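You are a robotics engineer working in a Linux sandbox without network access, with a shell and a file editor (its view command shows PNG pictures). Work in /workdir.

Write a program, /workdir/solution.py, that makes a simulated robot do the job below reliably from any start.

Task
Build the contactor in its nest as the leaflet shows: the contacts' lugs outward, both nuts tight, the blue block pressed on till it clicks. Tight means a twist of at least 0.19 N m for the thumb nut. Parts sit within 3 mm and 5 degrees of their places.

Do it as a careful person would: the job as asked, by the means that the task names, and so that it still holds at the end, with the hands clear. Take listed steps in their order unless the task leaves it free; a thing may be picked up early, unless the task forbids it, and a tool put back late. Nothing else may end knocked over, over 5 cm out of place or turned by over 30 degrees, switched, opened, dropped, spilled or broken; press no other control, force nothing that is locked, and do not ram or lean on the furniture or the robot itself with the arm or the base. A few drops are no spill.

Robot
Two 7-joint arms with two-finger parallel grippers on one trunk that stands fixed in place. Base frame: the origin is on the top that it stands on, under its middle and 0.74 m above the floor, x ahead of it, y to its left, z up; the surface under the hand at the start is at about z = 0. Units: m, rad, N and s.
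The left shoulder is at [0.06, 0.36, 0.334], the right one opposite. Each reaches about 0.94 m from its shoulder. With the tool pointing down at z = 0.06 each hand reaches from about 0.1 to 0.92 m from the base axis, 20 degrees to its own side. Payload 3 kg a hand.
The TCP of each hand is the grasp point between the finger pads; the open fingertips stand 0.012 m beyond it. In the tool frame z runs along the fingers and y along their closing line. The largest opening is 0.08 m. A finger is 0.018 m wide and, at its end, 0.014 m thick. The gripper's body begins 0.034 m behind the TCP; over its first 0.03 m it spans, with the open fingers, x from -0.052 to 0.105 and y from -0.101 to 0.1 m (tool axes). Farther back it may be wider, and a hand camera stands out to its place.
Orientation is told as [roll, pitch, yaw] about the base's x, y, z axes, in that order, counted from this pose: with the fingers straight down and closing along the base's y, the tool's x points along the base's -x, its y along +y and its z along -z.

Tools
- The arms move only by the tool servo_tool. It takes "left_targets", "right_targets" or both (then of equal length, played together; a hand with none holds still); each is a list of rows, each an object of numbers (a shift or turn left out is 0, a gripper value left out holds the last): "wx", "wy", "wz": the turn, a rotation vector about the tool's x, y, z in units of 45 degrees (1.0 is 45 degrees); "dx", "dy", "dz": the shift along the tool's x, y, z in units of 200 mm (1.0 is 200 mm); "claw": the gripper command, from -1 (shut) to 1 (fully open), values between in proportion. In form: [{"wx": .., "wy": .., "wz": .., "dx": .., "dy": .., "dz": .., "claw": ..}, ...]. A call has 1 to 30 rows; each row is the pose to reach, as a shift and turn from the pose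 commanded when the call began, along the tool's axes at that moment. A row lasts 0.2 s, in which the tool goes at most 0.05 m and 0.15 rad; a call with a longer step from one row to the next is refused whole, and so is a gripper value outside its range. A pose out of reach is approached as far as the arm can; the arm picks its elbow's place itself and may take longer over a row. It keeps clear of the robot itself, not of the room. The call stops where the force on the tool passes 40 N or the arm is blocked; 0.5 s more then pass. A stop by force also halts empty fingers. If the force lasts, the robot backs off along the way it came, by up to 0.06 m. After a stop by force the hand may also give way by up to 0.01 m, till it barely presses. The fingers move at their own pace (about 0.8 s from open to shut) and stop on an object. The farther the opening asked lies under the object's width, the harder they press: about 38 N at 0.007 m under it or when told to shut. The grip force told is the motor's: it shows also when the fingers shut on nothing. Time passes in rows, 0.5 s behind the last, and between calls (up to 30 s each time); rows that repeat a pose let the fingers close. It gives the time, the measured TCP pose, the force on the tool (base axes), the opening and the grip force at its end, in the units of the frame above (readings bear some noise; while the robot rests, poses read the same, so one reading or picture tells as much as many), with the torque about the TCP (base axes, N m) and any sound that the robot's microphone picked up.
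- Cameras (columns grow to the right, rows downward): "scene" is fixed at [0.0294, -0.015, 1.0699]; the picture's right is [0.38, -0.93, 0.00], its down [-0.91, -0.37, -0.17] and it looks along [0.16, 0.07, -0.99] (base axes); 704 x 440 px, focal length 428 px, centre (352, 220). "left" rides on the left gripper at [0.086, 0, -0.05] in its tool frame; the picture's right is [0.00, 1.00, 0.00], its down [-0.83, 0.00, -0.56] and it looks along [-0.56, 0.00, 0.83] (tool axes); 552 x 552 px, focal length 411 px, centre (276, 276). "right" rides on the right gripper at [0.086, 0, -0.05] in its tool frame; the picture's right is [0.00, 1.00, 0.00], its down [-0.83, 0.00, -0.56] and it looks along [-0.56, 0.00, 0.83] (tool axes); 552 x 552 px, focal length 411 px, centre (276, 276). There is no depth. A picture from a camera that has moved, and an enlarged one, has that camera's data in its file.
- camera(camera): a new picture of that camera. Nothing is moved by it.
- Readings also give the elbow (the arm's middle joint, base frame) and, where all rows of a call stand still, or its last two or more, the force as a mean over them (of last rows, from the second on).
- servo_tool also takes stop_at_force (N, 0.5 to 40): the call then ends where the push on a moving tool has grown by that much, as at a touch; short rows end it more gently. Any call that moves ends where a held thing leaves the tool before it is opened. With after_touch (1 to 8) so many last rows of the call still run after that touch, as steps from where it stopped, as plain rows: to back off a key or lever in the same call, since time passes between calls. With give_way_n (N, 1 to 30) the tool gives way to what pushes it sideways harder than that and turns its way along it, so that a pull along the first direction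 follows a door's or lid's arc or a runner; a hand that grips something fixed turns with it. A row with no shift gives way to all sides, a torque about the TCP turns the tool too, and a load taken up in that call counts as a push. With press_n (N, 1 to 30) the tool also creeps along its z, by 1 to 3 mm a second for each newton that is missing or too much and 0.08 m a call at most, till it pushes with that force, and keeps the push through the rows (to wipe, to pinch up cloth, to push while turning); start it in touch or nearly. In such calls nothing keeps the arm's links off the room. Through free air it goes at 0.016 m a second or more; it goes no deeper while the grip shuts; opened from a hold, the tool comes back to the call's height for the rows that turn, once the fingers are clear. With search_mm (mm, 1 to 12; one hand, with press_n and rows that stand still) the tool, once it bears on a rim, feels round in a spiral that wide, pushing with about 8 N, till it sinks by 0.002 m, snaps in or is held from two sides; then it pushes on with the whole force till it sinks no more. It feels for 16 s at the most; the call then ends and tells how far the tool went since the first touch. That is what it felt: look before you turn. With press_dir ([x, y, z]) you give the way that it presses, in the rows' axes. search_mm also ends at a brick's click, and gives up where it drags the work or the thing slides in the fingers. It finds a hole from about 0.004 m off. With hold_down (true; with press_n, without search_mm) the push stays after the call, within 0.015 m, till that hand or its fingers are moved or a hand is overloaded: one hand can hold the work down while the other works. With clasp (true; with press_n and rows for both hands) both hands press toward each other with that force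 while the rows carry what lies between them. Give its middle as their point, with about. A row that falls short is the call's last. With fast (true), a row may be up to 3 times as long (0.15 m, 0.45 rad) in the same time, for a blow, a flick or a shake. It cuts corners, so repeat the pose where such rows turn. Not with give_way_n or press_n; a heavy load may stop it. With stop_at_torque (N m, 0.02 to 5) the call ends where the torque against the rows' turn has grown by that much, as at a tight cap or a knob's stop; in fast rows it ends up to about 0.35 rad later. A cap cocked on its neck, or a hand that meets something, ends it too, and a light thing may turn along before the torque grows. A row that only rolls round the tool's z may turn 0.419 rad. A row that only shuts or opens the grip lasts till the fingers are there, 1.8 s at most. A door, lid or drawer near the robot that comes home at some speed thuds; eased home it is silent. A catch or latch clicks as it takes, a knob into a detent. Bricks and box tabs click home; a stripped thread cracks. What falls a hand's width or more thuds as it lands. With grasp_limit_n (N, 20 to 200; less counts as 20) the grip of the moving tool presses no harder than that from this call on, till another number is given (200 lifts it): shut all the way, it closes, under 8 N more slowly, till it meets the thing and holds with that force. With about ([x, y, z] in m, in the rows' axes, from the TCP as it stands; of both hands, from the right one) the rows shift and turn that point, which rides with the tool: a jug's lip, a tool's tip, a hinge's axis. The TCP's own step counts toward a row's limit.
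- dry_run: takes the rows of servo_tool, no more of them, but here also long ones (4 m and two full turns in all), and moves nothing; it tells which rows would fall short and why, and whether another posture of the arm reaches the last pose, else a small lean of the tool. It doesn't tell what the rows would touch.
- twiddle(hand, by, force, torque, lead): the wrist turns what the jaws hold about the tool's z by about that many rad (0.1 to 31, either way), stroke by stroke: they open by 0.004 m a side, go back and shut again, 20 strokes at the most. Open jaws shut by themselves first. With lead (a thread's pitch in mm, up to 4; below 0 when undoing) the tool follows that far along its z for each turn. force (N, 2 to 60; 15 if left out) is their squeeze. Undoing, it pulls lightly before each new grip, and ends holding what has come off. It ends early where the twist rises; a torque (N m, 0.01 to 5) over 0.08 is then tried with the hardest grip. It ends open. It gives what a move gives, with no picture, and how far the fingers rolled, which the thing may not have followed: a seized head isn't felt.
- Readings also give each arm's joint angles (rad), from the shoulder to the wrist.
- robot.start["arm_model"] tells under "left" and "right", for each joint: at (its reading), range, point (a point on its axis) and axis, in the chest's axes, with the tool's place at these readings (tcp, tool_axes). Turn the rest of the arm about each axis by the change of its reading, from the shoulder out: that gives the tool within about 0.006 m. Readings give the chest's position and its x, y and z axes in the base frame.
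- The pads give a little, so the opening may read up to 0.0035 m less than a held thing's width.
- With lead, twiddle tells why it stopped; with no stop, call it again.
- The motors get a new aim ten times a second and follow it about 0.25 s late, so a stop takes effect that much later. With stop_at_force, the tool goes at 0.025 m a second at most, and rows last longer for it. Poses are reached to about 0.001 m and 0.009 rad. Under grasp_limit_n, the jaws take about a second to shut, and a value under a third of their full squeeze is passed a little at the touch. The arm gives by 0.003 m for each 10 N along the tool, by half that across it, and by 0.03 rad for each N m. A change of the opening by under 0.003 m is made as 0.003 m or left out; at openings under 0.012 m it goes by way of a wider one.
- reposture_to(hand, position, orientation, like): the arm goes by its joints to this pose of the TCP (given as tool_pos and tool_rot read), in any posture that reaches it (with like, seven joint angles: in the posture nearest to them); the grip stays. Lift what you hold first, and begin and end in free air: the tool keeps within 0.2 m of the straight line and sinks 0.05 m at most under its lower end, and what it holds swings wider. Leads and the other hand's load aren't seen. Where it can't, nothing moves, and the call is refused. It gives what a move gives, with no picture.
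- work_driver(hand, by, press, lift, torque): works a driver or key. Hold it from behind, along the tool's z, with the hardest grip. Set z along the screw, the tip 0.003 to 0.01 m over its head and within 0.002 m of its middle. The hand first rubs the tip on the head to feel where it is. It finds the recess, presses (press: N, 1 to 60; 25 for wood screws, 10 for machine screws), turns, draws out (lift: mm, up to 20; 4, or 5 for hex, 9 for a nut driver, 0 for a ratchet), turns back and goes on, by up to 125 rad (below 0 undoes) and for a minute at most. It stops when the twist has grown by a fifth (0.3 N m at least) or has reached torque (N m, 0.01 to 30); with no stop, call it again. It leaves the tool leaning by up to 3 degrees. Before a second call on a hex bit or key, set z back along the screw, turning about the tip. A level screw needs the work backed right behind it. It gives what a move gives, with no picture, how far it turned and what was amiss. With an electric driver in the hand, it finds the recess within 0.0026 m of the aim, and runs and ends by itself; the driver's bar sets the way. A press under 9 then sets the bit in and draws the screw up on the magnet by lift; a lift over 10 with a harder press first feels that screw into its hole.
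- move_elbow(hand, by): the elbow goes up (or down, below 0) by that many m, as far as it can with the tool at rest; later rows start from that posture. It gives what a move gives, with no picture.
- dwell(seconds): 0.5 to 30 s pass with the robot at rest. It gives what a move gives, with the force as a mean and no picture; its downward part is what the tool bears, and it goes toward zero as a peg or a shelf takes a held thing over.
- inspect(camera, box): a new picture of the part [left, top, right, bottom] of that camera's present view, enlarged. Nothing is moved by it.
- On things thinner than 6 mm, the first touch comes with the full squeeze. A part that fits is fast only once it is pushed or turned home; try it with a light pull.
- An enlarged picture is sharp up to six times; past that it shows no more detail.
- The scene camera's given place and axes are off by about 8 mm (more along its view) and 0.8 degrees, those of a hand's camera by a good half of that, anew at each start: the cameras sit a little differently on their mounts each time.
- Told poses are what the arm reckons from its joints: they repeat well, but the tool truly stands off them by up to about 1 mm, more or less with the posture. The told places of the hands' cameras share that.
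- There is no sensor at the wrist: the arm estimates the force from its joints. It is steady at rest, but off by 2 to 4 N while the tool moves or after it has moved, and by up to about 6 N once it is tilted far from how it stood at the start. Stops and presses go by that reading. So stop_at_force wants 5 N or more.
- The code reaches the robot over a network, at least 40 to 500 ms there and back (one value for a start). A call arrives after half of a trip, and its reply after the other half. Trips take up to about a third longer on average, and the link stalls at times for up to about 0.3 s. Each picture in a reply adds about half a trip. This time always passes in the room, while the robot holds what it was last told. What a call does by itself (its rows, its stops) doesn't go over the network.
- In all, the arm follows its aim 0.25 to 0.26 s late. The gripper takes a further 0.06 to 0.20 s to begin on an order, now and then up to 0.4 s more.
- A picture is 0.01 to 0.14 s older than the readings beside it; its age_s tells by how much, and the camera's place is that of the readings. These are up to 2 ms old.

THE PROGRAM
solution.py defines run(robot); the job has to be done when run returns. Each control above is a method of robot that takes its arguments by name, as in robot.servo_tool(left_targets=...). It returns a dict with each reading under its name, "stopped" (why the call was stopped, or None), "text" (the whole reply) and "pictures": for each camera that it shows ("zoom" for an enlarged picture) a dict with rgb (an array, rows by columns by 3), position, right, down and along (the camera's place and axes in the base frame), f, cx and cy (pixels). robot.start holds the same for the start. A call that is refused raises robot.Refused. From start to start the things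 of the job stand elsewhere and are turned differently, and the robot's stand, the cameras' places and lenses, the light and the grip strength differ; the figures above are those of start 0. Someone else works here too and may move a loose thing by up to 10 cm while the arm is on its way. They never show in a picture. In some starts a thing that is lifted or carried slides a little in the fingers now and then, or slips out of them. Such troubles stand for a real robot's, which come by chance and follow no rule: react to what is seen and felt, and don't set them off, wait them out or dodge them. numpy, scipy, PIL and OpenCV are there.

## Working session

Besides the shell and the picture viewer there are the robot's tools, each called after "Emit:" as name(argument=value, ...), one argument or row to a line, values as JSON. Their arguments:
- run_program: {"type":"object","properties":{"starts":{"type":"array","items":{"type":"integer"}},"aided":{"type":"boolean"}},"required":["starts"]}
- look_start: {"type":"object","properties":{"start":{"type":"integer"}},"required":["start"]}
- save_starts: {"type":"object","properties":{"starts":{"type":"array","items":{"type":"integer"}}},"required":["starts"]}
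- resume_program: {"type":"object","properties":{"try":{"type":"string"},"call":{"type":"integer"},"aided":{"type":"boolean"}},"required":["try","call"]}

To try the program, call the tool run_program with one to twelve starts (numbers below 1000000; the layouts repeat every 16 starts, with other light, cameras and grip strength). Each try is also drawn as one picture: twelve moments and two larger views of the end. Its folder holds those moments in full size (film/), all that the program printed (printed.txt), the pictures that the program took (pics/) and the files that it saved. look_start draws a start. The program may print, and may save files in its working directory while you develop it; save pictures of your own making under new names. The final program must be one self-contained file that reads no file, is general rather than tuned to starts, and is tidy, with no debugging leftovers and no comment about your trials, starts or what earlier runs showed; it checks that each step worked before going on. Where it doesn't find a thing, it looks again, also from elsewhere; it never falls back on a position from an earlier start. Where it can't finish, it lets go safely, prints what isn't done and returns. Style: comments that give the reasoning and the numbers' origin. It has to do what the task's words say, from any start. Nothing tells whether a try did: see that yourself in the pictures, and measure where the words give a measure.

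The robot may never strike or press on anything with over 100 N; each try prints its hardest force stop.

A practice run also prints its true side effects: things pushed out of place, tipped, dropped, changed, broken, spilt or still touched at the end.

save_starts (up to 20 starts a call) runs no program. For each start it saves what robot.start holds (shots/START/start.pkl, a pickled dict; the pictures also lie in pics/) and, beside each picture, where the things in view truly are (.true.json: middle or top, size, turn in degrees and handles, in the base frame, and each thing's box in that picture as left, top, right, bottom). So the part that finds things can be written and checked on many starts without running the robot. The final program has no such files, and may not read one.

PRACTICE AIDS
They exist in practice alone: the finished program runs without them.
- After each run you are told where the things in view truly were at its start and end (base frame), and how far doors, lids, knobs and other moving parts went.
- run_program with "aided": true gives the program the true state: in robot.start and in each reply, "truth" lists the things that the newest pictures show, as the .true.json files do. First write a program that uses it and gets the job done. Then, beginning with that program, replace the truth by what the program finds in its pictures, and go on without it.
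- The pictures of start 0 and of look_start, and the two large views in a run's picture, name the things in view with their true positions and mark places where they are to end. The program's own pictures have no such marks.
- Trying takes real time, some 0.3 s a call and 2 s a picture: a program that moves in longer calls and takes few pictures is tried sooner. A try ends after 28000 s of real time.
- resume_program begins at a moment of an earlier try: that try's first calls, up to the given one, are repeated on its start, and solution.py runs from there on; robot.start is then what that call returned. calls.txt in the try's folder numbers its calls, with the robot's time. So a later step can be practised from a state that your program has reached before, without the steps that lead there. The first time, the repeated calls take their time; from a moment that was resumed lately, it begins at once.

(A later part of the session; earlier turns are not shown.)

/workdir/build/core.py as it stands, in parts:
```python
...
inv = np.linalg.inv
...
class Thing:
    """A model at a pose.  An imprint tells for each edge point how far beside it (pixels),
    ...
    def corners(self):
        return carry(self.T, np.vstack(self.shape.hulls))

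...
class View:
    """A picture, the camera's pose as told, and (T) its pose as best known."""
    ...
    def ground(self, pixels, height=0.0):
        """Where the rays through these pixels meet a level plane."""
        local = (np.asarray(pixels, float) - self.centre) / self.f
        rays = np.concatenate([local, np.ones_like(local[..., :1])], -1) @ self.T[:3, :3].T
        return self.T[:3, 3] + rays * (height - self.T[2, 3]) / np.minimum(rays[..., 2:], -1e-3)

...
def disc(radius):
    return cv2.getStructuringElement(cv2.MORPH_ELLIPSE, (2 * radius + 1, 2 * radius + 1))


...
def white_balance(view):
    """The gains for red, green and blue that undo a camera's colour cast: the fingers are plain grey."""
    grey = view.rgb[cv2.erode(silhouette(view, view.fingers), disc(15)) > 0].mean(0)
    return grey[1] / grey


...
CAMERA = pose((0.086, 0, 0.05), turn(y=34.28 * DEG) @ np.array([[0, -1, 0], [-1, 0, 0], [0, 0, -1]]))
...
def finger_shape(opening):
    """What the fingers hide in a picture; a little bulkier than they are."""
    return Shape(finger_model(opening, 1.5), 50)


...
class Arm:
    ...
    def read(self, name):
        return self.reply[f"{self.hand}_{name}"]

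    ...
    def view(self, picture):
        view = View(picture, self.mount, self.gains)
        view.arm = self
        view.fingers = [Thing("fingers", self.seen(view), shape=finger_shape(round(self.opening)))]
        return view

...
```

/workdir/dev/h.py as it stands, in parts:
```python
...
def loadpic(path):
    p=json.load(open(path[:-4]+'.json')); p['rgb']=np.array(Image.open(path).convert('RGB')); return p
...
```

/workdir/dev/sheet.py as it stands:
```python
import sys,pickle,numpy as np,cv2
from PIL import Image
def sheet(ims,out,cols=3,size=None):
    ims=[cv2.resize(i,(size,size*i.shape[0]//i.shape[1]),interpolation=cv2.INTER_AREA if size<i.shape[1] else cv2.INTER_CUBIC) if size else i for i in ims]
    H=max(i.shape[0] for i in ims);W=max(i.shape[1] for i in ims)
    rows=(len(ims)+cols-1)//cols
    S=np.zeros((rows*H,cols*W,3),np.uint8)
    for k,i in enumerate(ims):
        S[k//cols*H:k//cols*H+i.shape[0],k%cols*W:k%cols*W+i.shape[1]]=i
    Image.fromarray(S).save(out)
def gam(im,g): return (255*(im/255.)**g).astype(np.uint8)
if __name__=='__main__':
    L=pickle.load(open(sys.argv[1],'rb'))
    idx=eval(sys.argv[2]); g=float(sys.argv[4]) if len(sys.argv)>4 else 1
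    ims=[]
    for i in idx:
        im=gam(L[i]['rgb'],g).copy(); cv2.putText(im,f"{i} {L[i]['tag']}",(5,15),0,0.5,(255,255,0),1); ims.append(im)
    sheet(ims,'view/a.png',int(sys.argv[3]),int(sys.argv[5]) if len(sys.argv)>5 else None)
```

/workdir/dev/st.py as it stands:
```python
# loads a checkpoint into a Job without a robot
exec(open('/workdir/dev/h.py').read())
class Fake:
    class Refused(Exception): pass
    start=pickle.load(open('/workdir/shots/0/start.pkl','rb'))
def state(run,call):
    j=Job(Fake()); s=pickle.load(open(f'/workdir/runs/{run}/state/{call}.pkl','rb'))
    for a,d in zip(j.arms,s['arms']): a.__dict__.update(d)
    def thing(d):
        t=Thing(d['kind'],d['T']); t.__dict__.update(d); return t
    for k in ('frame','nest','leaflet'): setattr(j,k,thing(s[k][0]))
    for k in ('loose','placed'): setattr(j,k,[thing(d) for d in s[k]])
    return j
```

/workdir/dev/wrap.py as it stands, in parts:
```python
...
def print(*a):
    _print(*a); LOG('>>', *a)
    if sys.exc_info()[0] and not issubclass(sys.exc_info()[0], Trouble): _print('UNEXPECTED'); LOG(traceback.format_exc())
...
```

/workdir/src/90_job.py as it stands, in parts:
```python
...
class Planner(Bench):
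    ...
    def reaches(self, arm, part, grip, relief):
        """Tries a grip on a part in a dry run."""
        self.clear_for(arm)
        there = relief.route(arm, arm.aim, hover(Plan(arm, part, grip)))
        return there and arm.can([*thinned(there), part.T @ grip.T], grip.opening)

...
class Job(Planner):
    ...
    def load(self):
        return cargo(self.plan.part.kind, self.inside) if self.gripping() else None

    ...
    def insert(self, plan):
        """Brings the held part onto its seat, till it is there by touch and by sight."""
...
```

Emit:
resume_program(
  try="053_start123",
  call=308,
)

```text
start 123: the program ran to its end; ended at 918 s after 207 calls; force stops 1, the hardest at 40 N; side effects: none; picture: runs/056_start123/film.png
truly, at the start (base frame, m): magnet coil middle [0.476, 0.292, 0.014], turned 36.0 degrees; return spring middle [0.397, -0.068, 0.007], turned -177.0 degrees; contact carrier middle [0.391, 0.334, 0.02], turned 71.0 degrees; contact bridge middle [0.213, -0.179, 0.006], turned -129.0 degrees; contact bridge middle [0.207, -0.283, 0.006], turned 57.0 degrees; contact bridge middle [0.298, -0.263, 0.006], turned -151.0 degrees; terminal rail middle [0.267, 0.204, 0.011], turned 67.0 degrees; fixed contact middle [0.399, -0.379, 0.01], turned 137.0 degrees; fixed contact middle [0.438, -0.278, 0.01], turned 97.0 degrees; fixed contact middle [0.113, 0.035, 0.01], turned -104.0 degrees; terminal rail middle [0.076, 0.225, 0.011], turned 6.0 degrees; fixed contact middle [0.125, -0.042, 0.01], turned 26.0 degrees; fixed contact middle [0.274, -0.192, 0.01], turned -162.0 degrees; fixed contact middle [0.17, -0.031, 0.01], turned -177.0 degrees; arc chute middle [0.39, 0.109, 0.02], turned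 -123.0 degrees; thumb nut middle [0.256, -0.448, 0.007], turned 113.0 degrees
truly, at the end (base frame, m): magnet coil middle [0.25, 0.001, 0.026], turned 90.0 degrees; return spring middle [0.249, 0.001, 0.047], turned -147.0 degrees; contact carrier middle [0.25, 0.001, 0.074], turned 90.0 degrees; contact bridge middle [0.213, -0.179, 0.006], turned -129.0 degrees; contact bridge middle [0.207, -0.283, 0.006], turned 57.0 degrees; contact bridge middle [0.298, -0.263, 0.006], turned -151.0 degrees; terminal rail middle [0.28, 0.0, 0.077], turned 90.0 degrees; fixed contact middle [0.399, -0.379, 0.01], turned 137.0 degrees; fixed contact middle [0.438, -0.278, 0.01], turned 97.0 degrees; fixed contact middle [0.322, 0.141, 0.01], turned 90.0 degrees; terminal rail middle [0.356, 0.332, 0.013], turned 19.0 degrees; fixed contact middle [0.125, -0.042, 0.01], turned 26.0 degrees; fixed contact middle [0.274, -0.192, 0.01], turned -162.0 degrees; fixed contact middle [0.362, -0.14, 0.01], turned -180.0 degrees; arc chute middle [0.141, 0.139, 0.02], turned 180.0 degrees; thumb nut middle [0.256, -0.448, 0.007], turned 113.0 degrees
Setback: the left arm stopped on its way: stopped in row 17 (left hand): the force on the tool passed its limit at 40 N (the readings are from after the stop); the commanded pose is now the measured one
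```

```bash
cd /workdir && cut -c1-220 runs/056_start123/dev.log | sed -n '8,400p' | grep -v '\[dry\]' | awk '{k=$2" "$3" "$4" "$NF; if (k==p && ($2=="reaches"||$2=="workable")) {n++} else {if(n) print "      ... x" n; n=0; print}; p=k}' | head -120
```

```text
 103    reaches left rail (151,239,30) 173d tilt 48 True
 104    workable left rail (151,239,30) 173d tilt 48 (465,311,13) -150d tilt 90 True
 104 PICK rail left (80,231,13) -176d tilt 90 w 0.0 hand (151,239,30) 173d tilt 48 -> MAT (465,311,13) -150d tilt 90 drop None rest 1 1
 107    reconsider rail rest 1 pic 49
 110    reconsider rail rest 1 pic 50
 118    [servo_tool stopped: stopped in row 17 (left hand): the force on the tool passed its limit at 40 N (the readings are from after the stop); the commanded pose is now the measured one]
 118 >> Setback: the left arm stopped on its way: stopped in row 17 (left hand): the force on the tool passed its limit at 40 N (the readings are from after the stop); the commanded pose is now the measured one
 118 RECOVER at (480,270,277) -167d tilt 48 gripping True
 123    held 0.0 -0.0 0.0 -0.0 -0.0 -0.0 sup 0.07 open 8.9 pic 51
 125    [servo_tool stopped: stopped in row 5 (left hand): the force on the tool changed by as much as was asked; the c]
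 128    gone rail (365,311,13) -150d tilt 90 pic 52
 128    new rail (360,322,13) -161d tilt 90 rest 1 pic 52
 128 checkpoint cpu 19
 129    reaches left rail (350,351,20) 109d tilt 30 True
 130    workable left rail (350,351,20) 109d tilt 30 (341,298,2) -150d tilt 10 True
 130 PICK rail left (360,322,13) -161d tilt 90 w 65 hand (350,351,20) 109d tilt 30 -> MAT (341,298,2) -150d tilt 10 drop None rest 1 0
 133    gone contact (319,140,0) 90d pic 53
 133    new contact (320,138,-0) 94d rest 0 pic 53
 133    reconsider rail rest 1 pic 53
 133 checkpoint cpu 20
 137    reaches right rail (364,303,20) -71d tilt 30 True
 138    workable right rail (364,303,20) -71d tilt 30 (358,240,2) 90d tilt 10 True
 138 PICK rail right (354,331,13) 19d tilt 90 w 65 hand (364,303,20) -71d tilt 30 -> MAT (358,240,2) 90d tilt 10 drop None rest 1 0
 142    reconsider rail rest 1 pic 54
 142 checkpoint cpu 21
 147    reaches left rail (350,352,20) 109d tilt 30 True
 148    workable left rail (350,352,20) 109d tilt 30 (341,298,2) -150d tilt 10 True
 148 PICK rail left (359,323,13) -161d tilt 90 w 65 hand (350,352,20) 109d tilt 30 -> MAT (341,298,2) -150d tilt 10 drop None rest 1 0
 151    gone contact (320,138,-0) 94d pic 55
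 151    new contact (320,139,-0) 93d rest 0 pic 55
 151    reconsider rail rest 1 pic 55
 151 checkpoint cpu 22
 156    reaches right rail (364,303,20) -71d tilt 30 True
 157    workable right rail (364,303,20) -71d tilt 30 (378,280,2) 90d tilt 10 True
 157 PICK rail right (354,331,13) 19d tilt 90 w 65 hand (364,303,20) -71d tilt 30 -> MAT (378,280,2) 90d tilt 10 drop None rest 1 0
 162    reconsider rail rest 1 pic 56
 162 checkpoint cpu 23
 168    reaches left rail (350,352,20) 109d tilt 30 True
 169    workable left rail (350,352,20) 109d tilt 30 (341,298,2) -150d tilt 10 True
 169 PICK rail left (360,323,13) -161d tilt 90 w 65 hand (350,352,20) 109d tilt 30 -> MAT (341,298,2) -150d tilt 10 drop None rest 1 0
 173    gone contact (320,139,-0) 93d pic 57
 173    new contact (320,137,0) 93d rest 0 pic 57
 173    reconsider rail rest 1 pic 57
 173 checkpoint cpu 25
 178    reaches right rail (364,303,20) -71d tilt 30 True
 179    workable right rail (364,303,20) -71d tilt 30 (378,280,2) 90d tilt 10 True
 179 PICK rail right (354,331,14) 19d tilt 90 w 65 hand (364,303,20) -71d tilt 30 -> MAT (378,280,2) 90d tilt 10 drop None rest 1 0
 184    reconsider rail rest 1 pic 58
 184 checkpoint cpu 26
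 190    reaches left rail (350,352,20) 109d tilt 30 True
 191    workable left rail (350,352,20) 109d tilt 30 (341,298,2) -150d tilt 10 True
 191 PICK rail left (360,324,14) -161d tilt 90 w 65 hand (350,352,20) 109d tilt 30 -> MAT (341,298,2) -150d tilt 10 drop None rest 1 0
 195    gone contact (320,137,0) 93d pic 59
 195    new contact (319,137,-0) 92d rest 0 pic 59
 195    reconsider rail rest 1 pic 59
 195 checkpoint cpu 27
 199    reaches right rail (364,303,20) -71d tilt 30 True
 200    workable right rail (364,303,20) -71d tilt 30 (378,280,2) 90d tilt 10 True
 200 PICK rail right (354,331,14) 19d tilt 90 w 65 hand (364,303,20) -71d tilt 30 -> MAT (378,280,2) 90d tilt 10 drop None rest 1 0
 205    reconsider rail rest 1 pic 60
 205 END real 231 cpu 28
```

```bash
cd /workdir && cat dev/ov.py | head -30; sed -n 1,150p src/40_finding.py; ls runs/056_start123/film; sed -n 420,432p runs/056_start123/calls.txt
```

```text
# overlay: ov.py RUN pic[,pic..] [zoom] [cols] [crop x0,y0,x1,y1]
exec(open('/workdir/dev/h.py').read())
run=glob.glob('/workdir/runs/'+sys.argv[1]+'*')[0]; REC=pickle.load(open(run+'/rec.pkl','rb'))
k=float(sys.argv[3]) if len(sys.argv)>3 else 1; ims=[]
for n in eval('['+sys.argv[2]+']'):
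    f=sorted(glob.glob(f'{run}/pics/*.png'),key=lambda f:int(os.path.basename(f).split('_')[0]))[n-(0 if glob.glob(f'{run}/pics/000_scene.png') else 2)]; v=View(loadpic(f)); rs=[r for r in REC if r['pic']==n]
    im=cv2.resize(gam(v.rgb,0.7),None,fx=k,fy=k,interpolation=cv2.INTER_CUBIC)
    if rs and 'zoom' not in f:
        r=rs[-1]; v.T=r['T']; v.fingers=[Thing('fingers',r['fingers'],None,finger_shape(round(r['opening'])))]
        th=[Thing(*t) for t in r['things']]
        (os.environ.get('ONLY') or draw(v,th[r['n']:],th,im,k,(255,255,0))); draw(v,th[:r['n']],th,im,k,(0,255,255))
    if len(sys.argv)>5:
        a,b,c,d=(int(x*k) for x in eval(sys.argv[5])); im=im[b:d,a:c].copy()
    cv2.putText(im,str(n),(5,15),0,0.5,(255,255,255),1); ims.append(im)
sheet(ims,'/workdir/view/a.png',int(sys.argv[4]) if len(sys.argv)>4 else min(3,len(ims)))
# ---------------------------------------------------------- finding things

def fill(canvas, outlines, value=1):
    for pixels in outlines:
        corners = np.round(np.clip(pixels, -2e4, 2e4) * 16).astype(np.int32)
        cv2.fillConvexPoly(canvas, cv2.convexHull(corners), value, shift=4)
    return canvas


def plugged(mask):
    """Fills a mask's holes: bores count as part of the thing round them, as they do in View.solid."""
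    outlines, _ = cv2.findContours(mask, cv2.RETR_EXTERNAL, cv2.CHAIN_APPROX_SIMPLE)
    return cv2.drawContours(mask, outlines, -1, 1, cv2.FILLED)


def disc(radius):
    return cv2.getStructuringElement(cv2.MORPH_ELLIPSE, (2 * radius + 1, 2 * radius + 1))


def shrunk(image, factor):
    return cv2.resize(image, None, fx=factor, fy=factor, interpolation=cv2.INTER_AREA)


def silhouette(view, things):
    canvas = np.zeros_like(view.solid)
    for thing in things:
        hulls = (carry(thing.T, hull) for hull in thing.shape.hulls)
        ahead = [view.project(hull) for hull in hulls if carry(inv(view.T), hull)[:, 2].max() > 0]
        canvas |= plugged(fill(np.zeros_like(canvas), ahead))
    return canvas


def white_balance(view):
    """The gains for red, green and blue that undo a camera's colour cast: the fingers are plain grey."""
    grey = view.rgb[cv2.erode(silhouette(view, view.fingers), disc(15)) > 0].mean(0)
    return grey[1] / grey


def stencil(outlines, rim):
    """A silhouette and the band round it, and where their picture begins."""
    everything = np.vstack(outlines)
    corner = np.floor(everything.min(0)).astype(int) - rim - 1
    size = np.ceil(everything.max(0)).astype(int) + rim + 2 - corner
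    inner = plugged(fill(np.zeros(size[::-1], np.uint8), [pixels - corner for pixels in outlines]))
    return inner, cv2.dilate(inner, disc(rim)) - inner, corner


def best_match(signs, inner, band):
    match = cv2.matchTemplate(signs, np.float32(inner / inner.sum() - band / band.sum()) / 2, cv2.TM_CCORR)
    _, score, _, place = cv2.minMaxLoc(match)
    return score, np.array(place)


def window(image, corner, size):
    """A cut-out that may reach over the picture's border, where it is zero."""
    return cv2.warpAffine(image, np.c_[np.eye(2), -corner], tuple(int(n) for n in size), flags=cv2.INTER_NEAREST)


def evidence(view, known):
    """+1 where something unknown stands, -1 on bare mat, 0 where known things are in the way."""
    signs = 2 * view.solid.astype(np.float32) - 1
    signs[(cv2.dilate(silhouette(view, [*known, *view.fingers]), disc(3)) > 0) & (signs > 0)] = 0
    return signs


def tinted(tint, kind):
    """How well a tint suits a kind of thing.  Glare washes a colour out, so strong colours get more tolerance."""
    return np.exp(-(norm(tint - TINTS[kind], axis=-1) / (0.3 + 0.8 * norm(TINTS[kind]))) ** 4)


def likeness(view, thing, signs):
    """How well a thing fills its silhouette, how bare the mat is round it, and how true its colour is."""
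    outlines = [view.project(carry(thing.T, hull)) for hull in thing.shape.hulls]
    if not view.inside(np.vstack(outlines)).any():
        return 0.0, 0.0, 0.0
    inner, band, corner = stencil(outlines, max(2, int(4 * MM * view.scale(thing.T[:3, 3]))))
    cut, tint = (window(image, corner, inner.shape[::-1]) for image in (signs, view.tint))
    mine = (inner > 0) & (cut > 0)
    if not mine.any():
        return cut[inner > 0].mean(), 0.0, 0.0
    return cut[inner > 0].mean(), -cut[band > 0].mean(), tinted(np.median(tint[mine], 0), thing.kind)


def guesses(view, signs, blob, kind, rest):
    """The poses of a thing, lying on the mat like rest, whose silhouettes match a blob best."""
    shape = SHAPES[kind]
    middle = carry(rest, shape.middle)
    pixel, area = blob.mean(0), len(blob)
    spot = view.ground(pixel, middle[2])
    shrink = min(1.0, 45 / area ** 0.5)
    small = shrunk(signs, shrink)
    play = int(np.ptp(blob, axis=0).max() * shrink * 0.4) + 2
    period = PERIODS[kind] if abs(rest[2, 2]) > 0.95 else 360
    yaws, found = np.arange(0, max(period, 1), 7.5) * DEG, []
    for yaw in yaws:
        T = flat(*spot, yaw) @ pose(-middle) @ rest
        outlines = [(view.project(carry(T, hull)) + 0.5) * shrink - 0.5 for hull in shape.hulls]
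        if not 0.12 < cv2.contourArea(cv2.convexHull(np.vstack(outlines).astype(np.float32))) / area / shrink ** 2 < 3:
            found.append((-1, T))
            continue
        inner, band, corner = stencil(outlines, 3)
        cut = window(small, corner - play, np.array(inner.shape[::-1]) + 2 * play)
        score, place = best_match(cut, inner, band)
        found.append((score, pose(view.ground(pixel + (place - play) / shrink, middle[2]) - spot) @ T))
    scores = np.array([score for score, _ in found])
    peaks = (scores >= np.roll(scores, 1)) & (scores >= np.roll(scores, -1)) & (scores > max(0.55, scores.max() - 0.1))
    return [found[i][1] for i in np.argsort(-scores) if peaks[i]][:4]


def settle(view, thing, others, play=2):
    """Fits a thing that lies on the mat, within play steps of 1.5 mm; it may turn, but hardly rise or tilt."""
    blur, freedom = max(0.75, 0.8 / (MM * view.scale(thing.T[:3, 3]))), thing.freedom(3, 0.1, 5)
    steps, place = span(play, 2 * blur), pose(thing.T[:3, 3])
    poses = place @ lattice(steps, steps, 0, 0, 0, span(freedom[3:].any(), 3)) @ inv(place) @ thing.T
    sureness, thing.T = best_fit(view, thing, poses, freedom, others, blur, play - 1)
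    return sureness


def rate(view, thing, signs, others):
    """Fits a thing that lies on the mat.  Gives its rating by silhouette, colour and edges, and its merit.

    The rating favours a face with few edges; the merit counts the edges that are borne out, against those that are not.
    """
    sureness = settle(view, thing, others)
    filled, bare, colour = likeness(view, thing, signs)
    outline = (filled + bare) / 2 * colour
    merit = outline ** 2 * (sureness - 0.35) * len(view.visible(thing, others)) * (0.8 if thing.rest() else 1)
    return outline * sureness ** 0.5, merit


def identify(view, signs, blob, choice, known):
    """The thing that explains a blob best, out of a choice of kinds and rests, with its rating."""
    # From too far off nothing can be told; a part shows at least 150 square mm, and the stand under 70000.
    scale = MM * view.scale(view.ground(blob.mean(0))) if len(blob) >= 100 else 0
    if scale <= 0.6 or not 150 < len(blob) / scale ** 2 < 70000:
        return 0, None
    things = (Thing(kind, T) for kind, rest in choice for T in guesses(view, signs, blob, kind, rest))
    rated = [(*rate(view, thing, signs, known), thing) for thing in things if likeness(view, thing, signs)[2] > 0.3]
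    rating, merit, best = max(rated, key=rating_of, default=(0, 0, None))
    # Which way up it lies is decided by merit, among the rests that rate nearly as well.
    rivals = [(more, thing) for less, more, thing in rated
              if less > 0.8 * rating and thing.kind == best.kind and thing.rest() != best.rest()]
    return rating, max([(merit, best), *rivals], key=rating_of)[1]


def find(view, kinds, known, fallen=()):
    """The things of these kinds that a picture shows beside the known ones, each with its rating.

    Kinds named in fallen may lie any way up.
    """
00_544s.png
01_575s.png
02_609s.png
03_643s.png
04_678s.png
05_716s.png
06_716s.png
07_760s.png
08_803s.png
09_847s.png
10_894s.png
11_918s.png
420 724.4 s camera
421 725.5 s dry_run
422 726.8 s servo_tool
423 728.5 s servo_tool
424 729.8 s servo_tool
425 730.2 s dry_run
426 731.9 s servo_tool
427 732.4 s dry_run
428 736.6 s servo_tool
429 737.9 s servo_tool
430 738.5 s dry_run
431 738.9 s dry_run
432 742.2 s servo_tool
```

View /workdir/runs/056_start123/film.png

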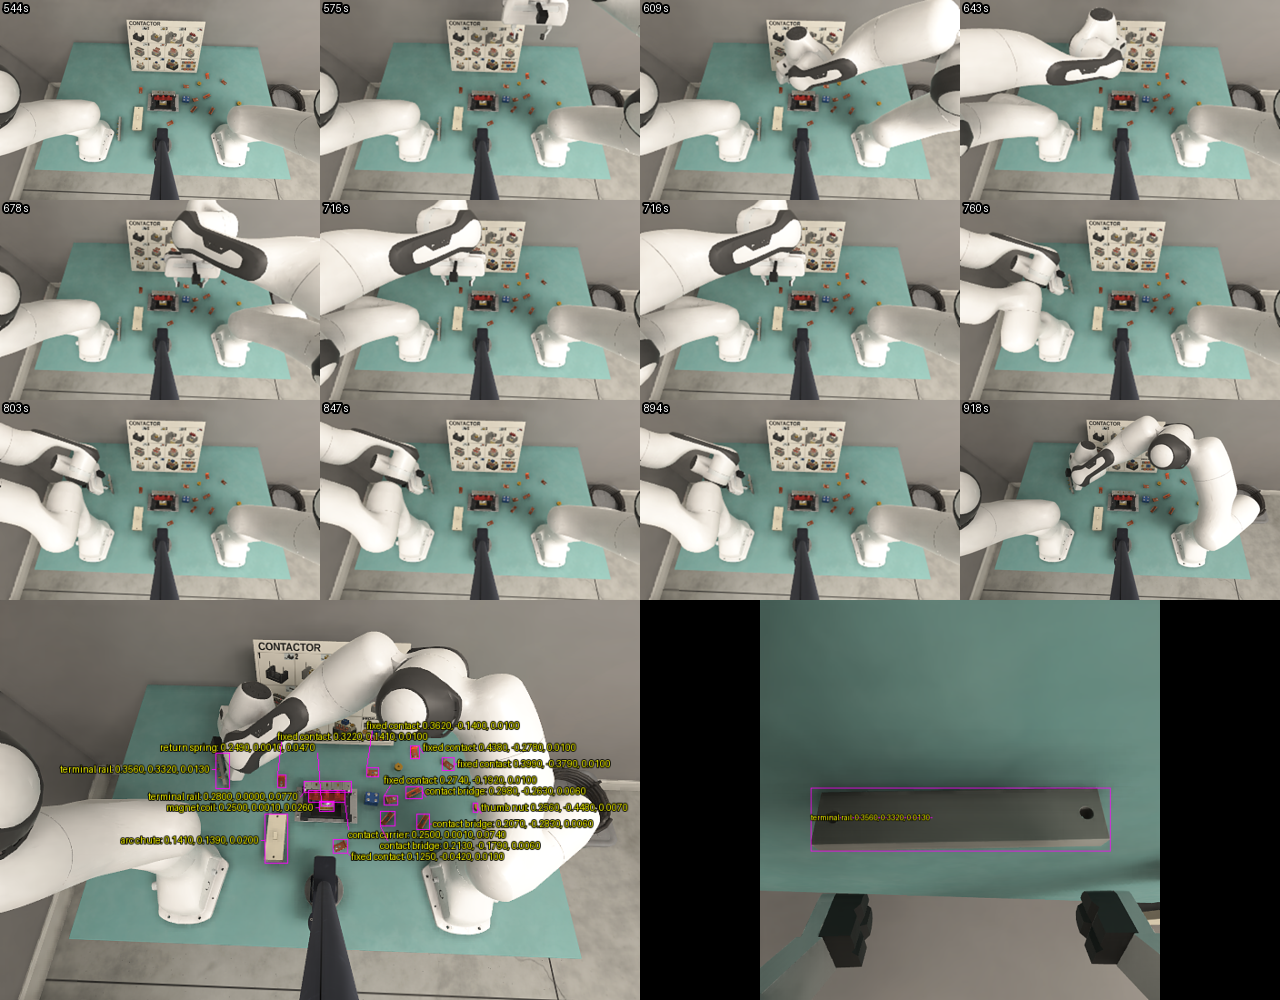

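```bash
cd /workdir && ls dev/*.py | tr '\n' ' '; grep -n -i "wall" src/*.py | head; ls runs/056_start123/pics | grep png | tr '\n' ' '; python3 - <<'E'
exec(open('/workdir/dev/h.py').read())
v=View(loadpic('/workdir/runs/056_start123/film/../pics/'+sorted(os.listdir('/workdir/runs/056_start123/pics'))[1])) if 0 else None
for s in range(16):
    f=f'/workdir/shots/{s}/pics/000_scene.png'
    if not os.path.exists(f): f=glob.glob(f'/workdir/shots/{s}/pics/*scene.png')[0]
    v=View(loadpic(f))
    m=(v.solid==0).astype(np.uint8); m=cv2.morphologyEx(m,cv2.MORPH_OPEN,disc(3))
    n,lab,st,_=cv2.connectedComponentsWithStats(m); 
    px=np.argwhere(np.isin(lab,[i for i in range(1,n) if st[i,4]>800]))[:,::-1].astype(float)
    P=np.array([v.ground(p) for p in px[::7]])
    print(s,'x',np.percentile(P[:,0],[0.05,99.95]),'y',np.percentile(P[:,1],[0.05,99.95]))
E
```

```text
dev/dimfit.py dev/e1.py dev/e10.py dev/e11.py dev/e2.py dev/e3.py dev/e4.py dev/e5.py dev/e6.py dev/e7.py dev/e8.py dev/e9.py dev/ed.py dev/h.py dev/models.py dev/mont.py dev/opt.py dev/opt_dry.py dev/opt_dry2.py dev/opt_mid.py dev/opt_release.py dev/opt_res.py dev/opt_srch.py dev/opt_stuck.py dev/opt_throw.py dev/ov.py dev/rect.py dev/seq.py dev/sheet.py dev/st.py dev/t.py dev/t1.py dev/t_bias.py dev/t_car.py dev/t_cast.py dev/t_cast2.py dev/t_cast3.py dev/t_expo.py dev/t_find.py dev/t_foot.py dev/t_fore.py dev/t_gauge.py dev/t_hang.py dev/t_held.py dev/t_hunt.py dev/t_hunt2.py dev/t_left.py dev/t_mem.py dev/t_near.py dev/t_nogrip.py dev/t_pale.py dev/t_phantom.py dev/t_phantom2.py dev/t_plan.py dev/t_reg.py dev/t_replay.py dev/t_rest.py dev/t_rests.py dev/t_sits.py dev/t_slips.py dev/t_spring.py dev/t_spring2.py dev/t_stress.py dev/t_turn.py dev/t_unmoved.py dev/t_wb.py dev/tab.py dev/vlib.py dev/wrap.py dev/xlib.py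 src/20_models.py:47:    middle, wall = (outer + inner) / 4, (outer - inner) / 2
src/20_models.py:48:    return ([box(s * middle, 0, wall, outer, z0, z1) for s in BOTH]
src/20_models.py:49:            + [box(0, s * middle, inner, wall, z0, z1) for s in BOTH])
src/20_models.py:108:    """The magnet frame as it stands in the nest, 6 mm over the mat; x runs from wall to wall."""
src/70_plan.py:4:# wall, and how high it is clear of all near it (mm); and its seats in the frame (x, y, z in mm, and degrees).
src/90_job.py:368:        # Its pin or walls leave a part about 0.6 mm of play.
353_left.png 355_right.png 360_zoom.png 361_zoom.png 362_zoom.png 363_zoom.png 366_zoom.png 367_zoom.png 368_zoom.png 369_zoom.png 377_zoom.png 378_zoom.png 379_zoom.png 380_zoom.png 383_zoom.png 384_zoom.png 385_zoom.png 386_zoom.png 390_right.png 393_right.png 396_right.png 400_right.png 409_left.png 412_left.png 416_left.png 419_left.png 427_zoom.png 428_zoom.png 429_zoom.png 430_zoom.png 434_zoom.png 435_zoom.png 436_zoom.png 437_zoom.png 440_zoom.png 441_zoom.png 442_zoom.png 443_zoom.png 446_zoom.png 447_zoom.png 448_zoom.png 449_zoom.png 456_zoom.png 457_zoom.png 458_zoom.png 459_zoom.png 465_left.png 468_left.png 481_left.png 486_left.png 492_left.png 501_right.png 511_left.png 522_right.png 534_left.png 545_right.png 557_left.png 567_right.png 0 x [-0.081  0.714] y [-0.488  0.824]
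1 x [-0.085  0.757] y [-0.582  0.667]
2 x [-0.095  0.755] y [-0.601  0.713]
3 x [-0.098  0.677] y [-0.71   0.484]
4 x [-0.098  0.721] y [-0.537  0.719]
5 x [-0.132  0.713] y [-0.869  0.447]
6 x [-0.094  0.733] y [-0.537  0.639]
7 x [-0.105  0.713] y [-0.59   0.672]
8 x [-0.097  0.726] y [-0.606  0.684]
9 x [-0.08   0.747] y [-0.666  0.542]
10 x [-0.077  0.747] y [-0.659  0.572]
11 x [-0.144  0.685] y [-0.654  0.641]
12 x [-0.089  0.73 ] y [-0.503  0.607]
13 x [-0.093  0.726] y [-0.629  0.523]
14 x [-0.089  0.736] y [-0.565  0.742]
15 x [-0.085  0.745] y [-0.314  0.75 ]
```

```bash
cd /workdir && python3 - <<'E'
exec(open('/workdir/dev/h.py').read())
fs=['runs/056_start123/pics/353_left.png','runs/053_start123/pics/000_left.png','runs/053_start123/pics/000_right.png','runs/056_start123/pics/465_left.png','runs/056_start123/pics/481_left.png','runs/056_start123/pics/501_right.png']
ims=[]
for f in fs:
    p=loadpic(f); print(f,np.round(p['position'],3),np.round(p['along'],2)); ims.append(gam(p['rgb'],0.8))
sheet(ims,'view/a.png',3)
E
```

```text
runs/056_start123/pics/353_left.png [0.312 0.38  0.73 ] [ 0.56 -0.   -0.83]
runs/053_start123/pics/000_left.png [0.473 0.065 0.312] [ 0.56 -0.   -0.83]
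runs/053_start123/pics/000_right.png [ 0.375 -0.333  0.319] [ 0.56 -0.   -0.83]
runs/056_start123/pics/465_left.png [0.128 0.241 0.162] [-0.24  0.03 -0.97]
runs/056_start123/pics/481_left.png [0.405 0.344 0.151] [-0.22 -0.08 -0.97]
runs/056_start123/pics/501_right.png [0.397 0.209 0.066] [-0.29  0.85 -0.44]
```

View /workdir/view/a.png

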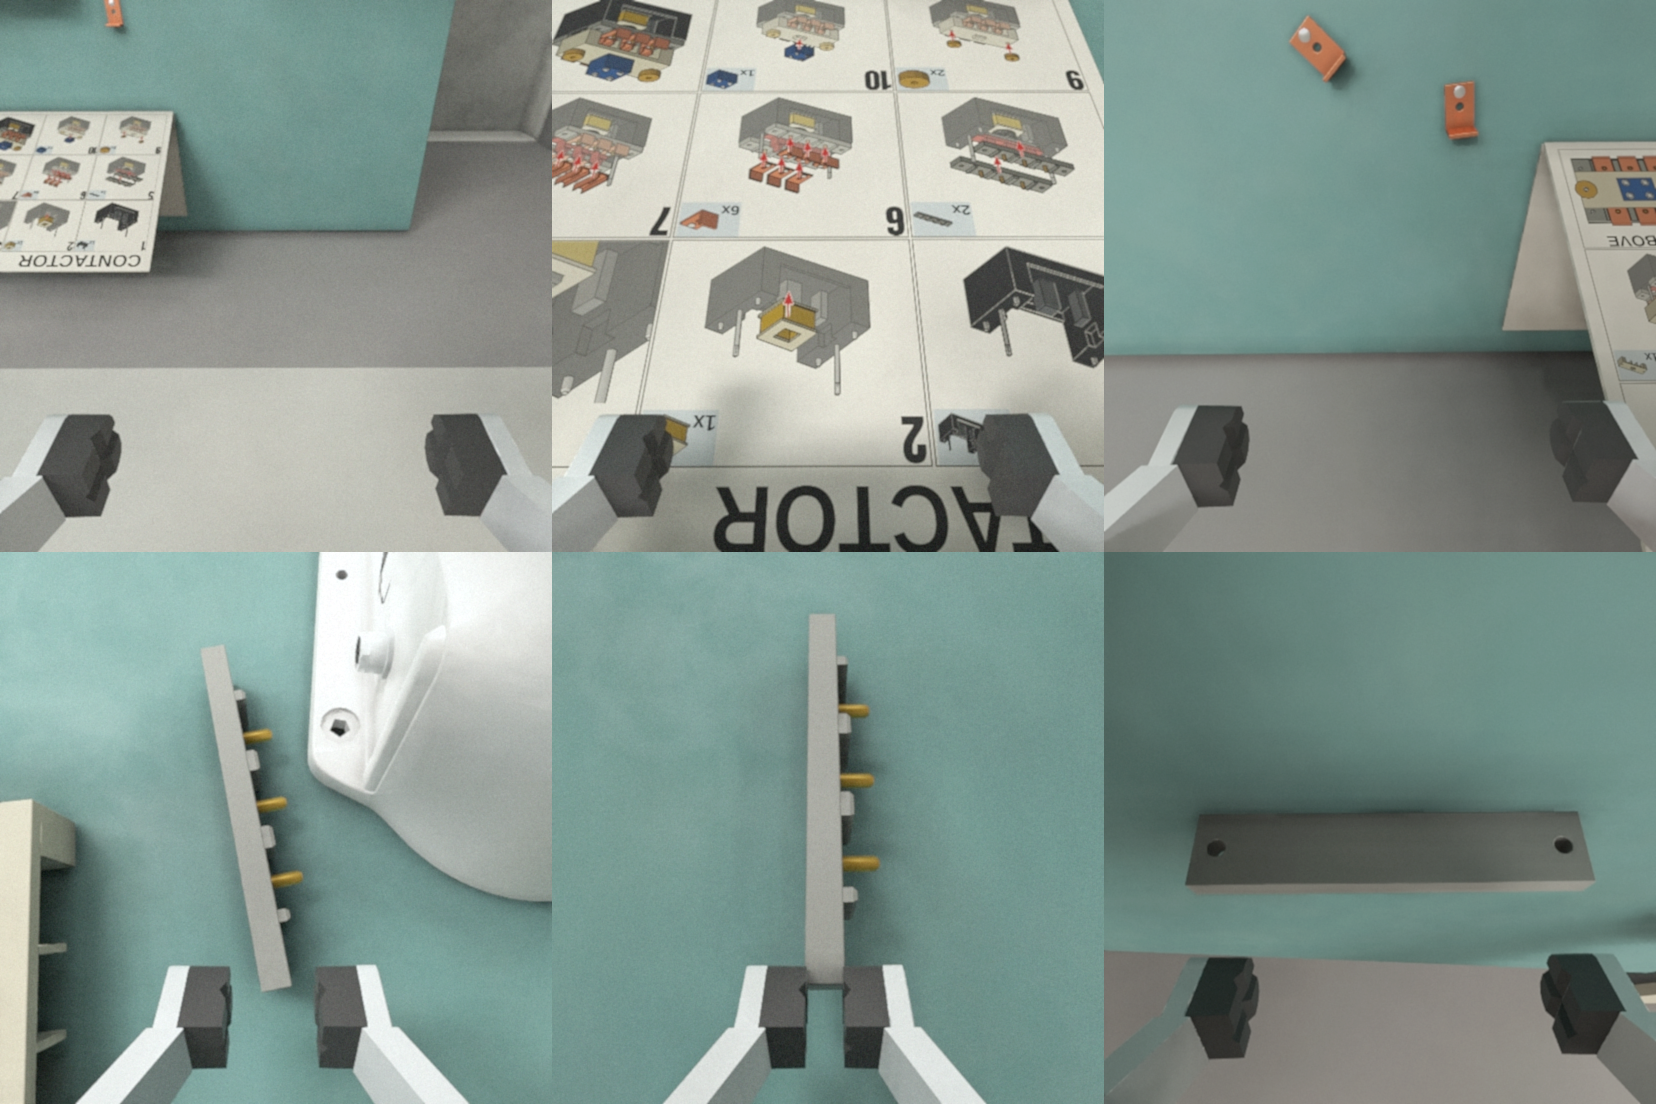

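```bash
cd /workdir && grep -n "def ground" -A8 src/30_vision.py && sed -n 150,172p src/40_finding.py && grep -n "def find_leaflet" -A32 src/40_finding.py; ls shots | wc -l
```

```text
90:    def ground(self, pixels, height=0.0):
91-        """Where the rays through these pixels meet a level plane."""
92-        local = (np.asarray(pixels, float) - self.centre) / self.f
93-        rays = np.concatenate([local, np.ones_like(local[..., :1])], -1) @ self.T[:3, :3].T
94-        return self.T[:3, 3] + rays * (height - self.T[2, 3]) / np.minimum(rays[..., 2:], -1e-3)
95-
96-    def scale(self, point):
97-        """Pixels per metre at that point."""
98-        return self.f / norm(point - self.T[:3, 3])
    """
    signs, found = evidence(view, known), []
    count, labels = cv2.connectedComponents(cv2.morphologyEx(np.uint8(signs > 0), cv2.MORPH_OPEN, disc(2)))
    choice = [(kind, rest.T) for kind in kinds for rest in rests(kind)[:None if kind in fallen else 1]]
    for label in range(1, count):
        for _ in range(3):      # things that overlap in the picture make one blob
            rating, best = identify(view, signs, np.argwhere((labels == label) & (signs > 0))[:, ::-1], choice, known)
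            if rating < 0.3:
                break
            found.append((rating, best))
            signs = evidence(view, [*known, *(thing for _, thing in found)])
    return found


def attitudes(kind):
    """The ways in which a part may be turned as it lies on others: up to 45 degrees off a rest."""
    tilts = [T for T in lattice(0, 0, 0, span(3, 15), span(3, 15), 0) if tilt_of(T) < 48 * DEG]
    for rest in rests(kind):
        period = PERIODS[kind] if abs(rest.T[2, 2]) > 0.95 else 360
        for angle, tilt in itertools.product(range(0, period or 1, 15), tilts):
            yield (tilt @ flat(yaw=angle * DEG) @ rest.T)[:3, :3]


318:def find_leaflet(views):
319-    """The leaflet faces the robot, and its foot is a patch of the mat that no view shows bare."""
320-    cell, origin = 3 * MM, np.array([0.3, -0.8])
321-    x, y = np.meshgrid(origin[0] + cell * np.arange(220), origin[1] + cell * np.arange(534))
322-    seen = np.array([cv2.remap(evidence(view, []), np.float32(view.project(np.dstack([x, y, 0 * x]))), None,
323-                               cv2.INTER_NEAREST) for view in views])
324-    signs = np.where(seen.min(0) < 0, -1, seen.max(0))
325-    found = []
326-    for yaw in np.arange(60, 121, 2) * DEG:
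327-        inner, band, corner = stencil([carry(flat(yaw=yaw), SHAPES["leaflet"].hulls[0])[:, :2] / cell], 5)
328-        score, place = best_match(signs, inner, band)
329-        found.append((score, flat(*(origin + (place - corner) * cell), 0, yaw)))
330-    score, T = max(found, key=rating_of)
331-    return Thing("leaflet", T) if score > 0.25 else None
332-
333-
16
```

```bash
cd /workdir && python3 - <<'E'
import sys,re; sys.path.insert(0,'/workdir/dev'); from ed import *
sub('''def find_leaflet(views):
''','''def far_edge(view):
    """How far ahead the mat reaches."""
    _, labels, stats, _ = cv2.connectedComponentsWithStats(cv2.morphologyEx(1 - view.solid, cv2.MORPH_OPEN, disc(4)))
    mat = labels == 1 + np.argmax(stats[1:, cv2.CC_STAT_AREA])
    return np.percentile(view.ground(np.argwhere(mat)[:, ::-1])[:, 0], 99.9)


def find_leaflet(views):
''')
E
cat > dev/t_wall.py <<'E'
exec(open('/workdir/dev/st.py').read())
lf={}
for d in sorted(glob.glob('/workdir/runs/04*_start*')):
    s=int(d.split('start')[1])%16
    fs=glob.glob(d+'/state/*.pkl')
    if fs: lf[s]=pickle.load(open(fs[0],'rb'))['leaflet'][0]['T']
res={}
for d in sorted(glob.glob('/workdir/runs/04[3-7]_start*')+glob.glob('/workdir/runs/05[23]_start*')):
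    s=int(d.split('start')[1])%16
    for h in ('left','right'):
        f=f'{d}/pics/000_{h}.png'
        if not os.path.exists(f): continue
        p=loadpic(f); v=View(p); v.fingers=[Thing('fingers',v.T@inv(CAMERA),None,finger_shape(80))]
        v=View(p,gains=white_balance(v))
        try: res.setdefault(s,[]).append(far_edge(v))
        except Exception as e: res.setdefault(s,[]).append(0)
for s in sorted(res):
    print(s, 'leaflet back %.3f'%Thing('leaflet',lf[s]).corners()[:,0].max() if s in lf else '', *('%.3f'%x for x in res[s]))
E
python3 dev/t_wall.py
```

```text
0 leaflet back 0.688 0.736 0.738 0.744 0.742 0.740 0.734
1 leaflet back 0.689 0.739 0.747 0.735 0.744 0.635 0.739
2 leaflet back 0.702 0.527 0.731 0.000 0.739 0.520 0.741
3 leaflet back 0.689 0.737 0.741 0.743 0.732 0.737 0.734
4 leaflet back 0.697 0.730 0.734 0.000 0.743 0.737 0.742
5 leaflet back 0.643 0.693 0.702 0.688 0.686 0.596 0.695 0.683 0.684
6 leaflet back 0.689 0.737 0.742 0.738 0.739 0.742 0.738 0.727 0.740
7 leaflet back 0.706 0.738 0.744 0.732 0.735 0.736 0.748 0.737 0.744
8 leaflet back 0.686 0.727 0.740 0.527 0.748 0.585 0.743
9 leaflet back 0.700 0.738 0.732 0.734 0.741 0.737 0.740 0.614 0.740
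10 leaflet back 0.715 0.731 0.738 0.739 0.743 0.736 0.728
11 leaflet back 0.642 0.667 0.688 0.686 0.685 0.516 0.693
12 leaflet back 0.711 0.741 0.740 0.746 0.735 0.735 0.743 0.740 0.735
13 leaflet back 0.700 0.553 0.740 0.628 0.723 0.000 0.724
14 leaflet back 0.691 0.732 0.736 0.736 0.741 0.727 0.739
15 leaflet back 0.697 0.734 0.739 0.740 0.743 0.737 0.747
```

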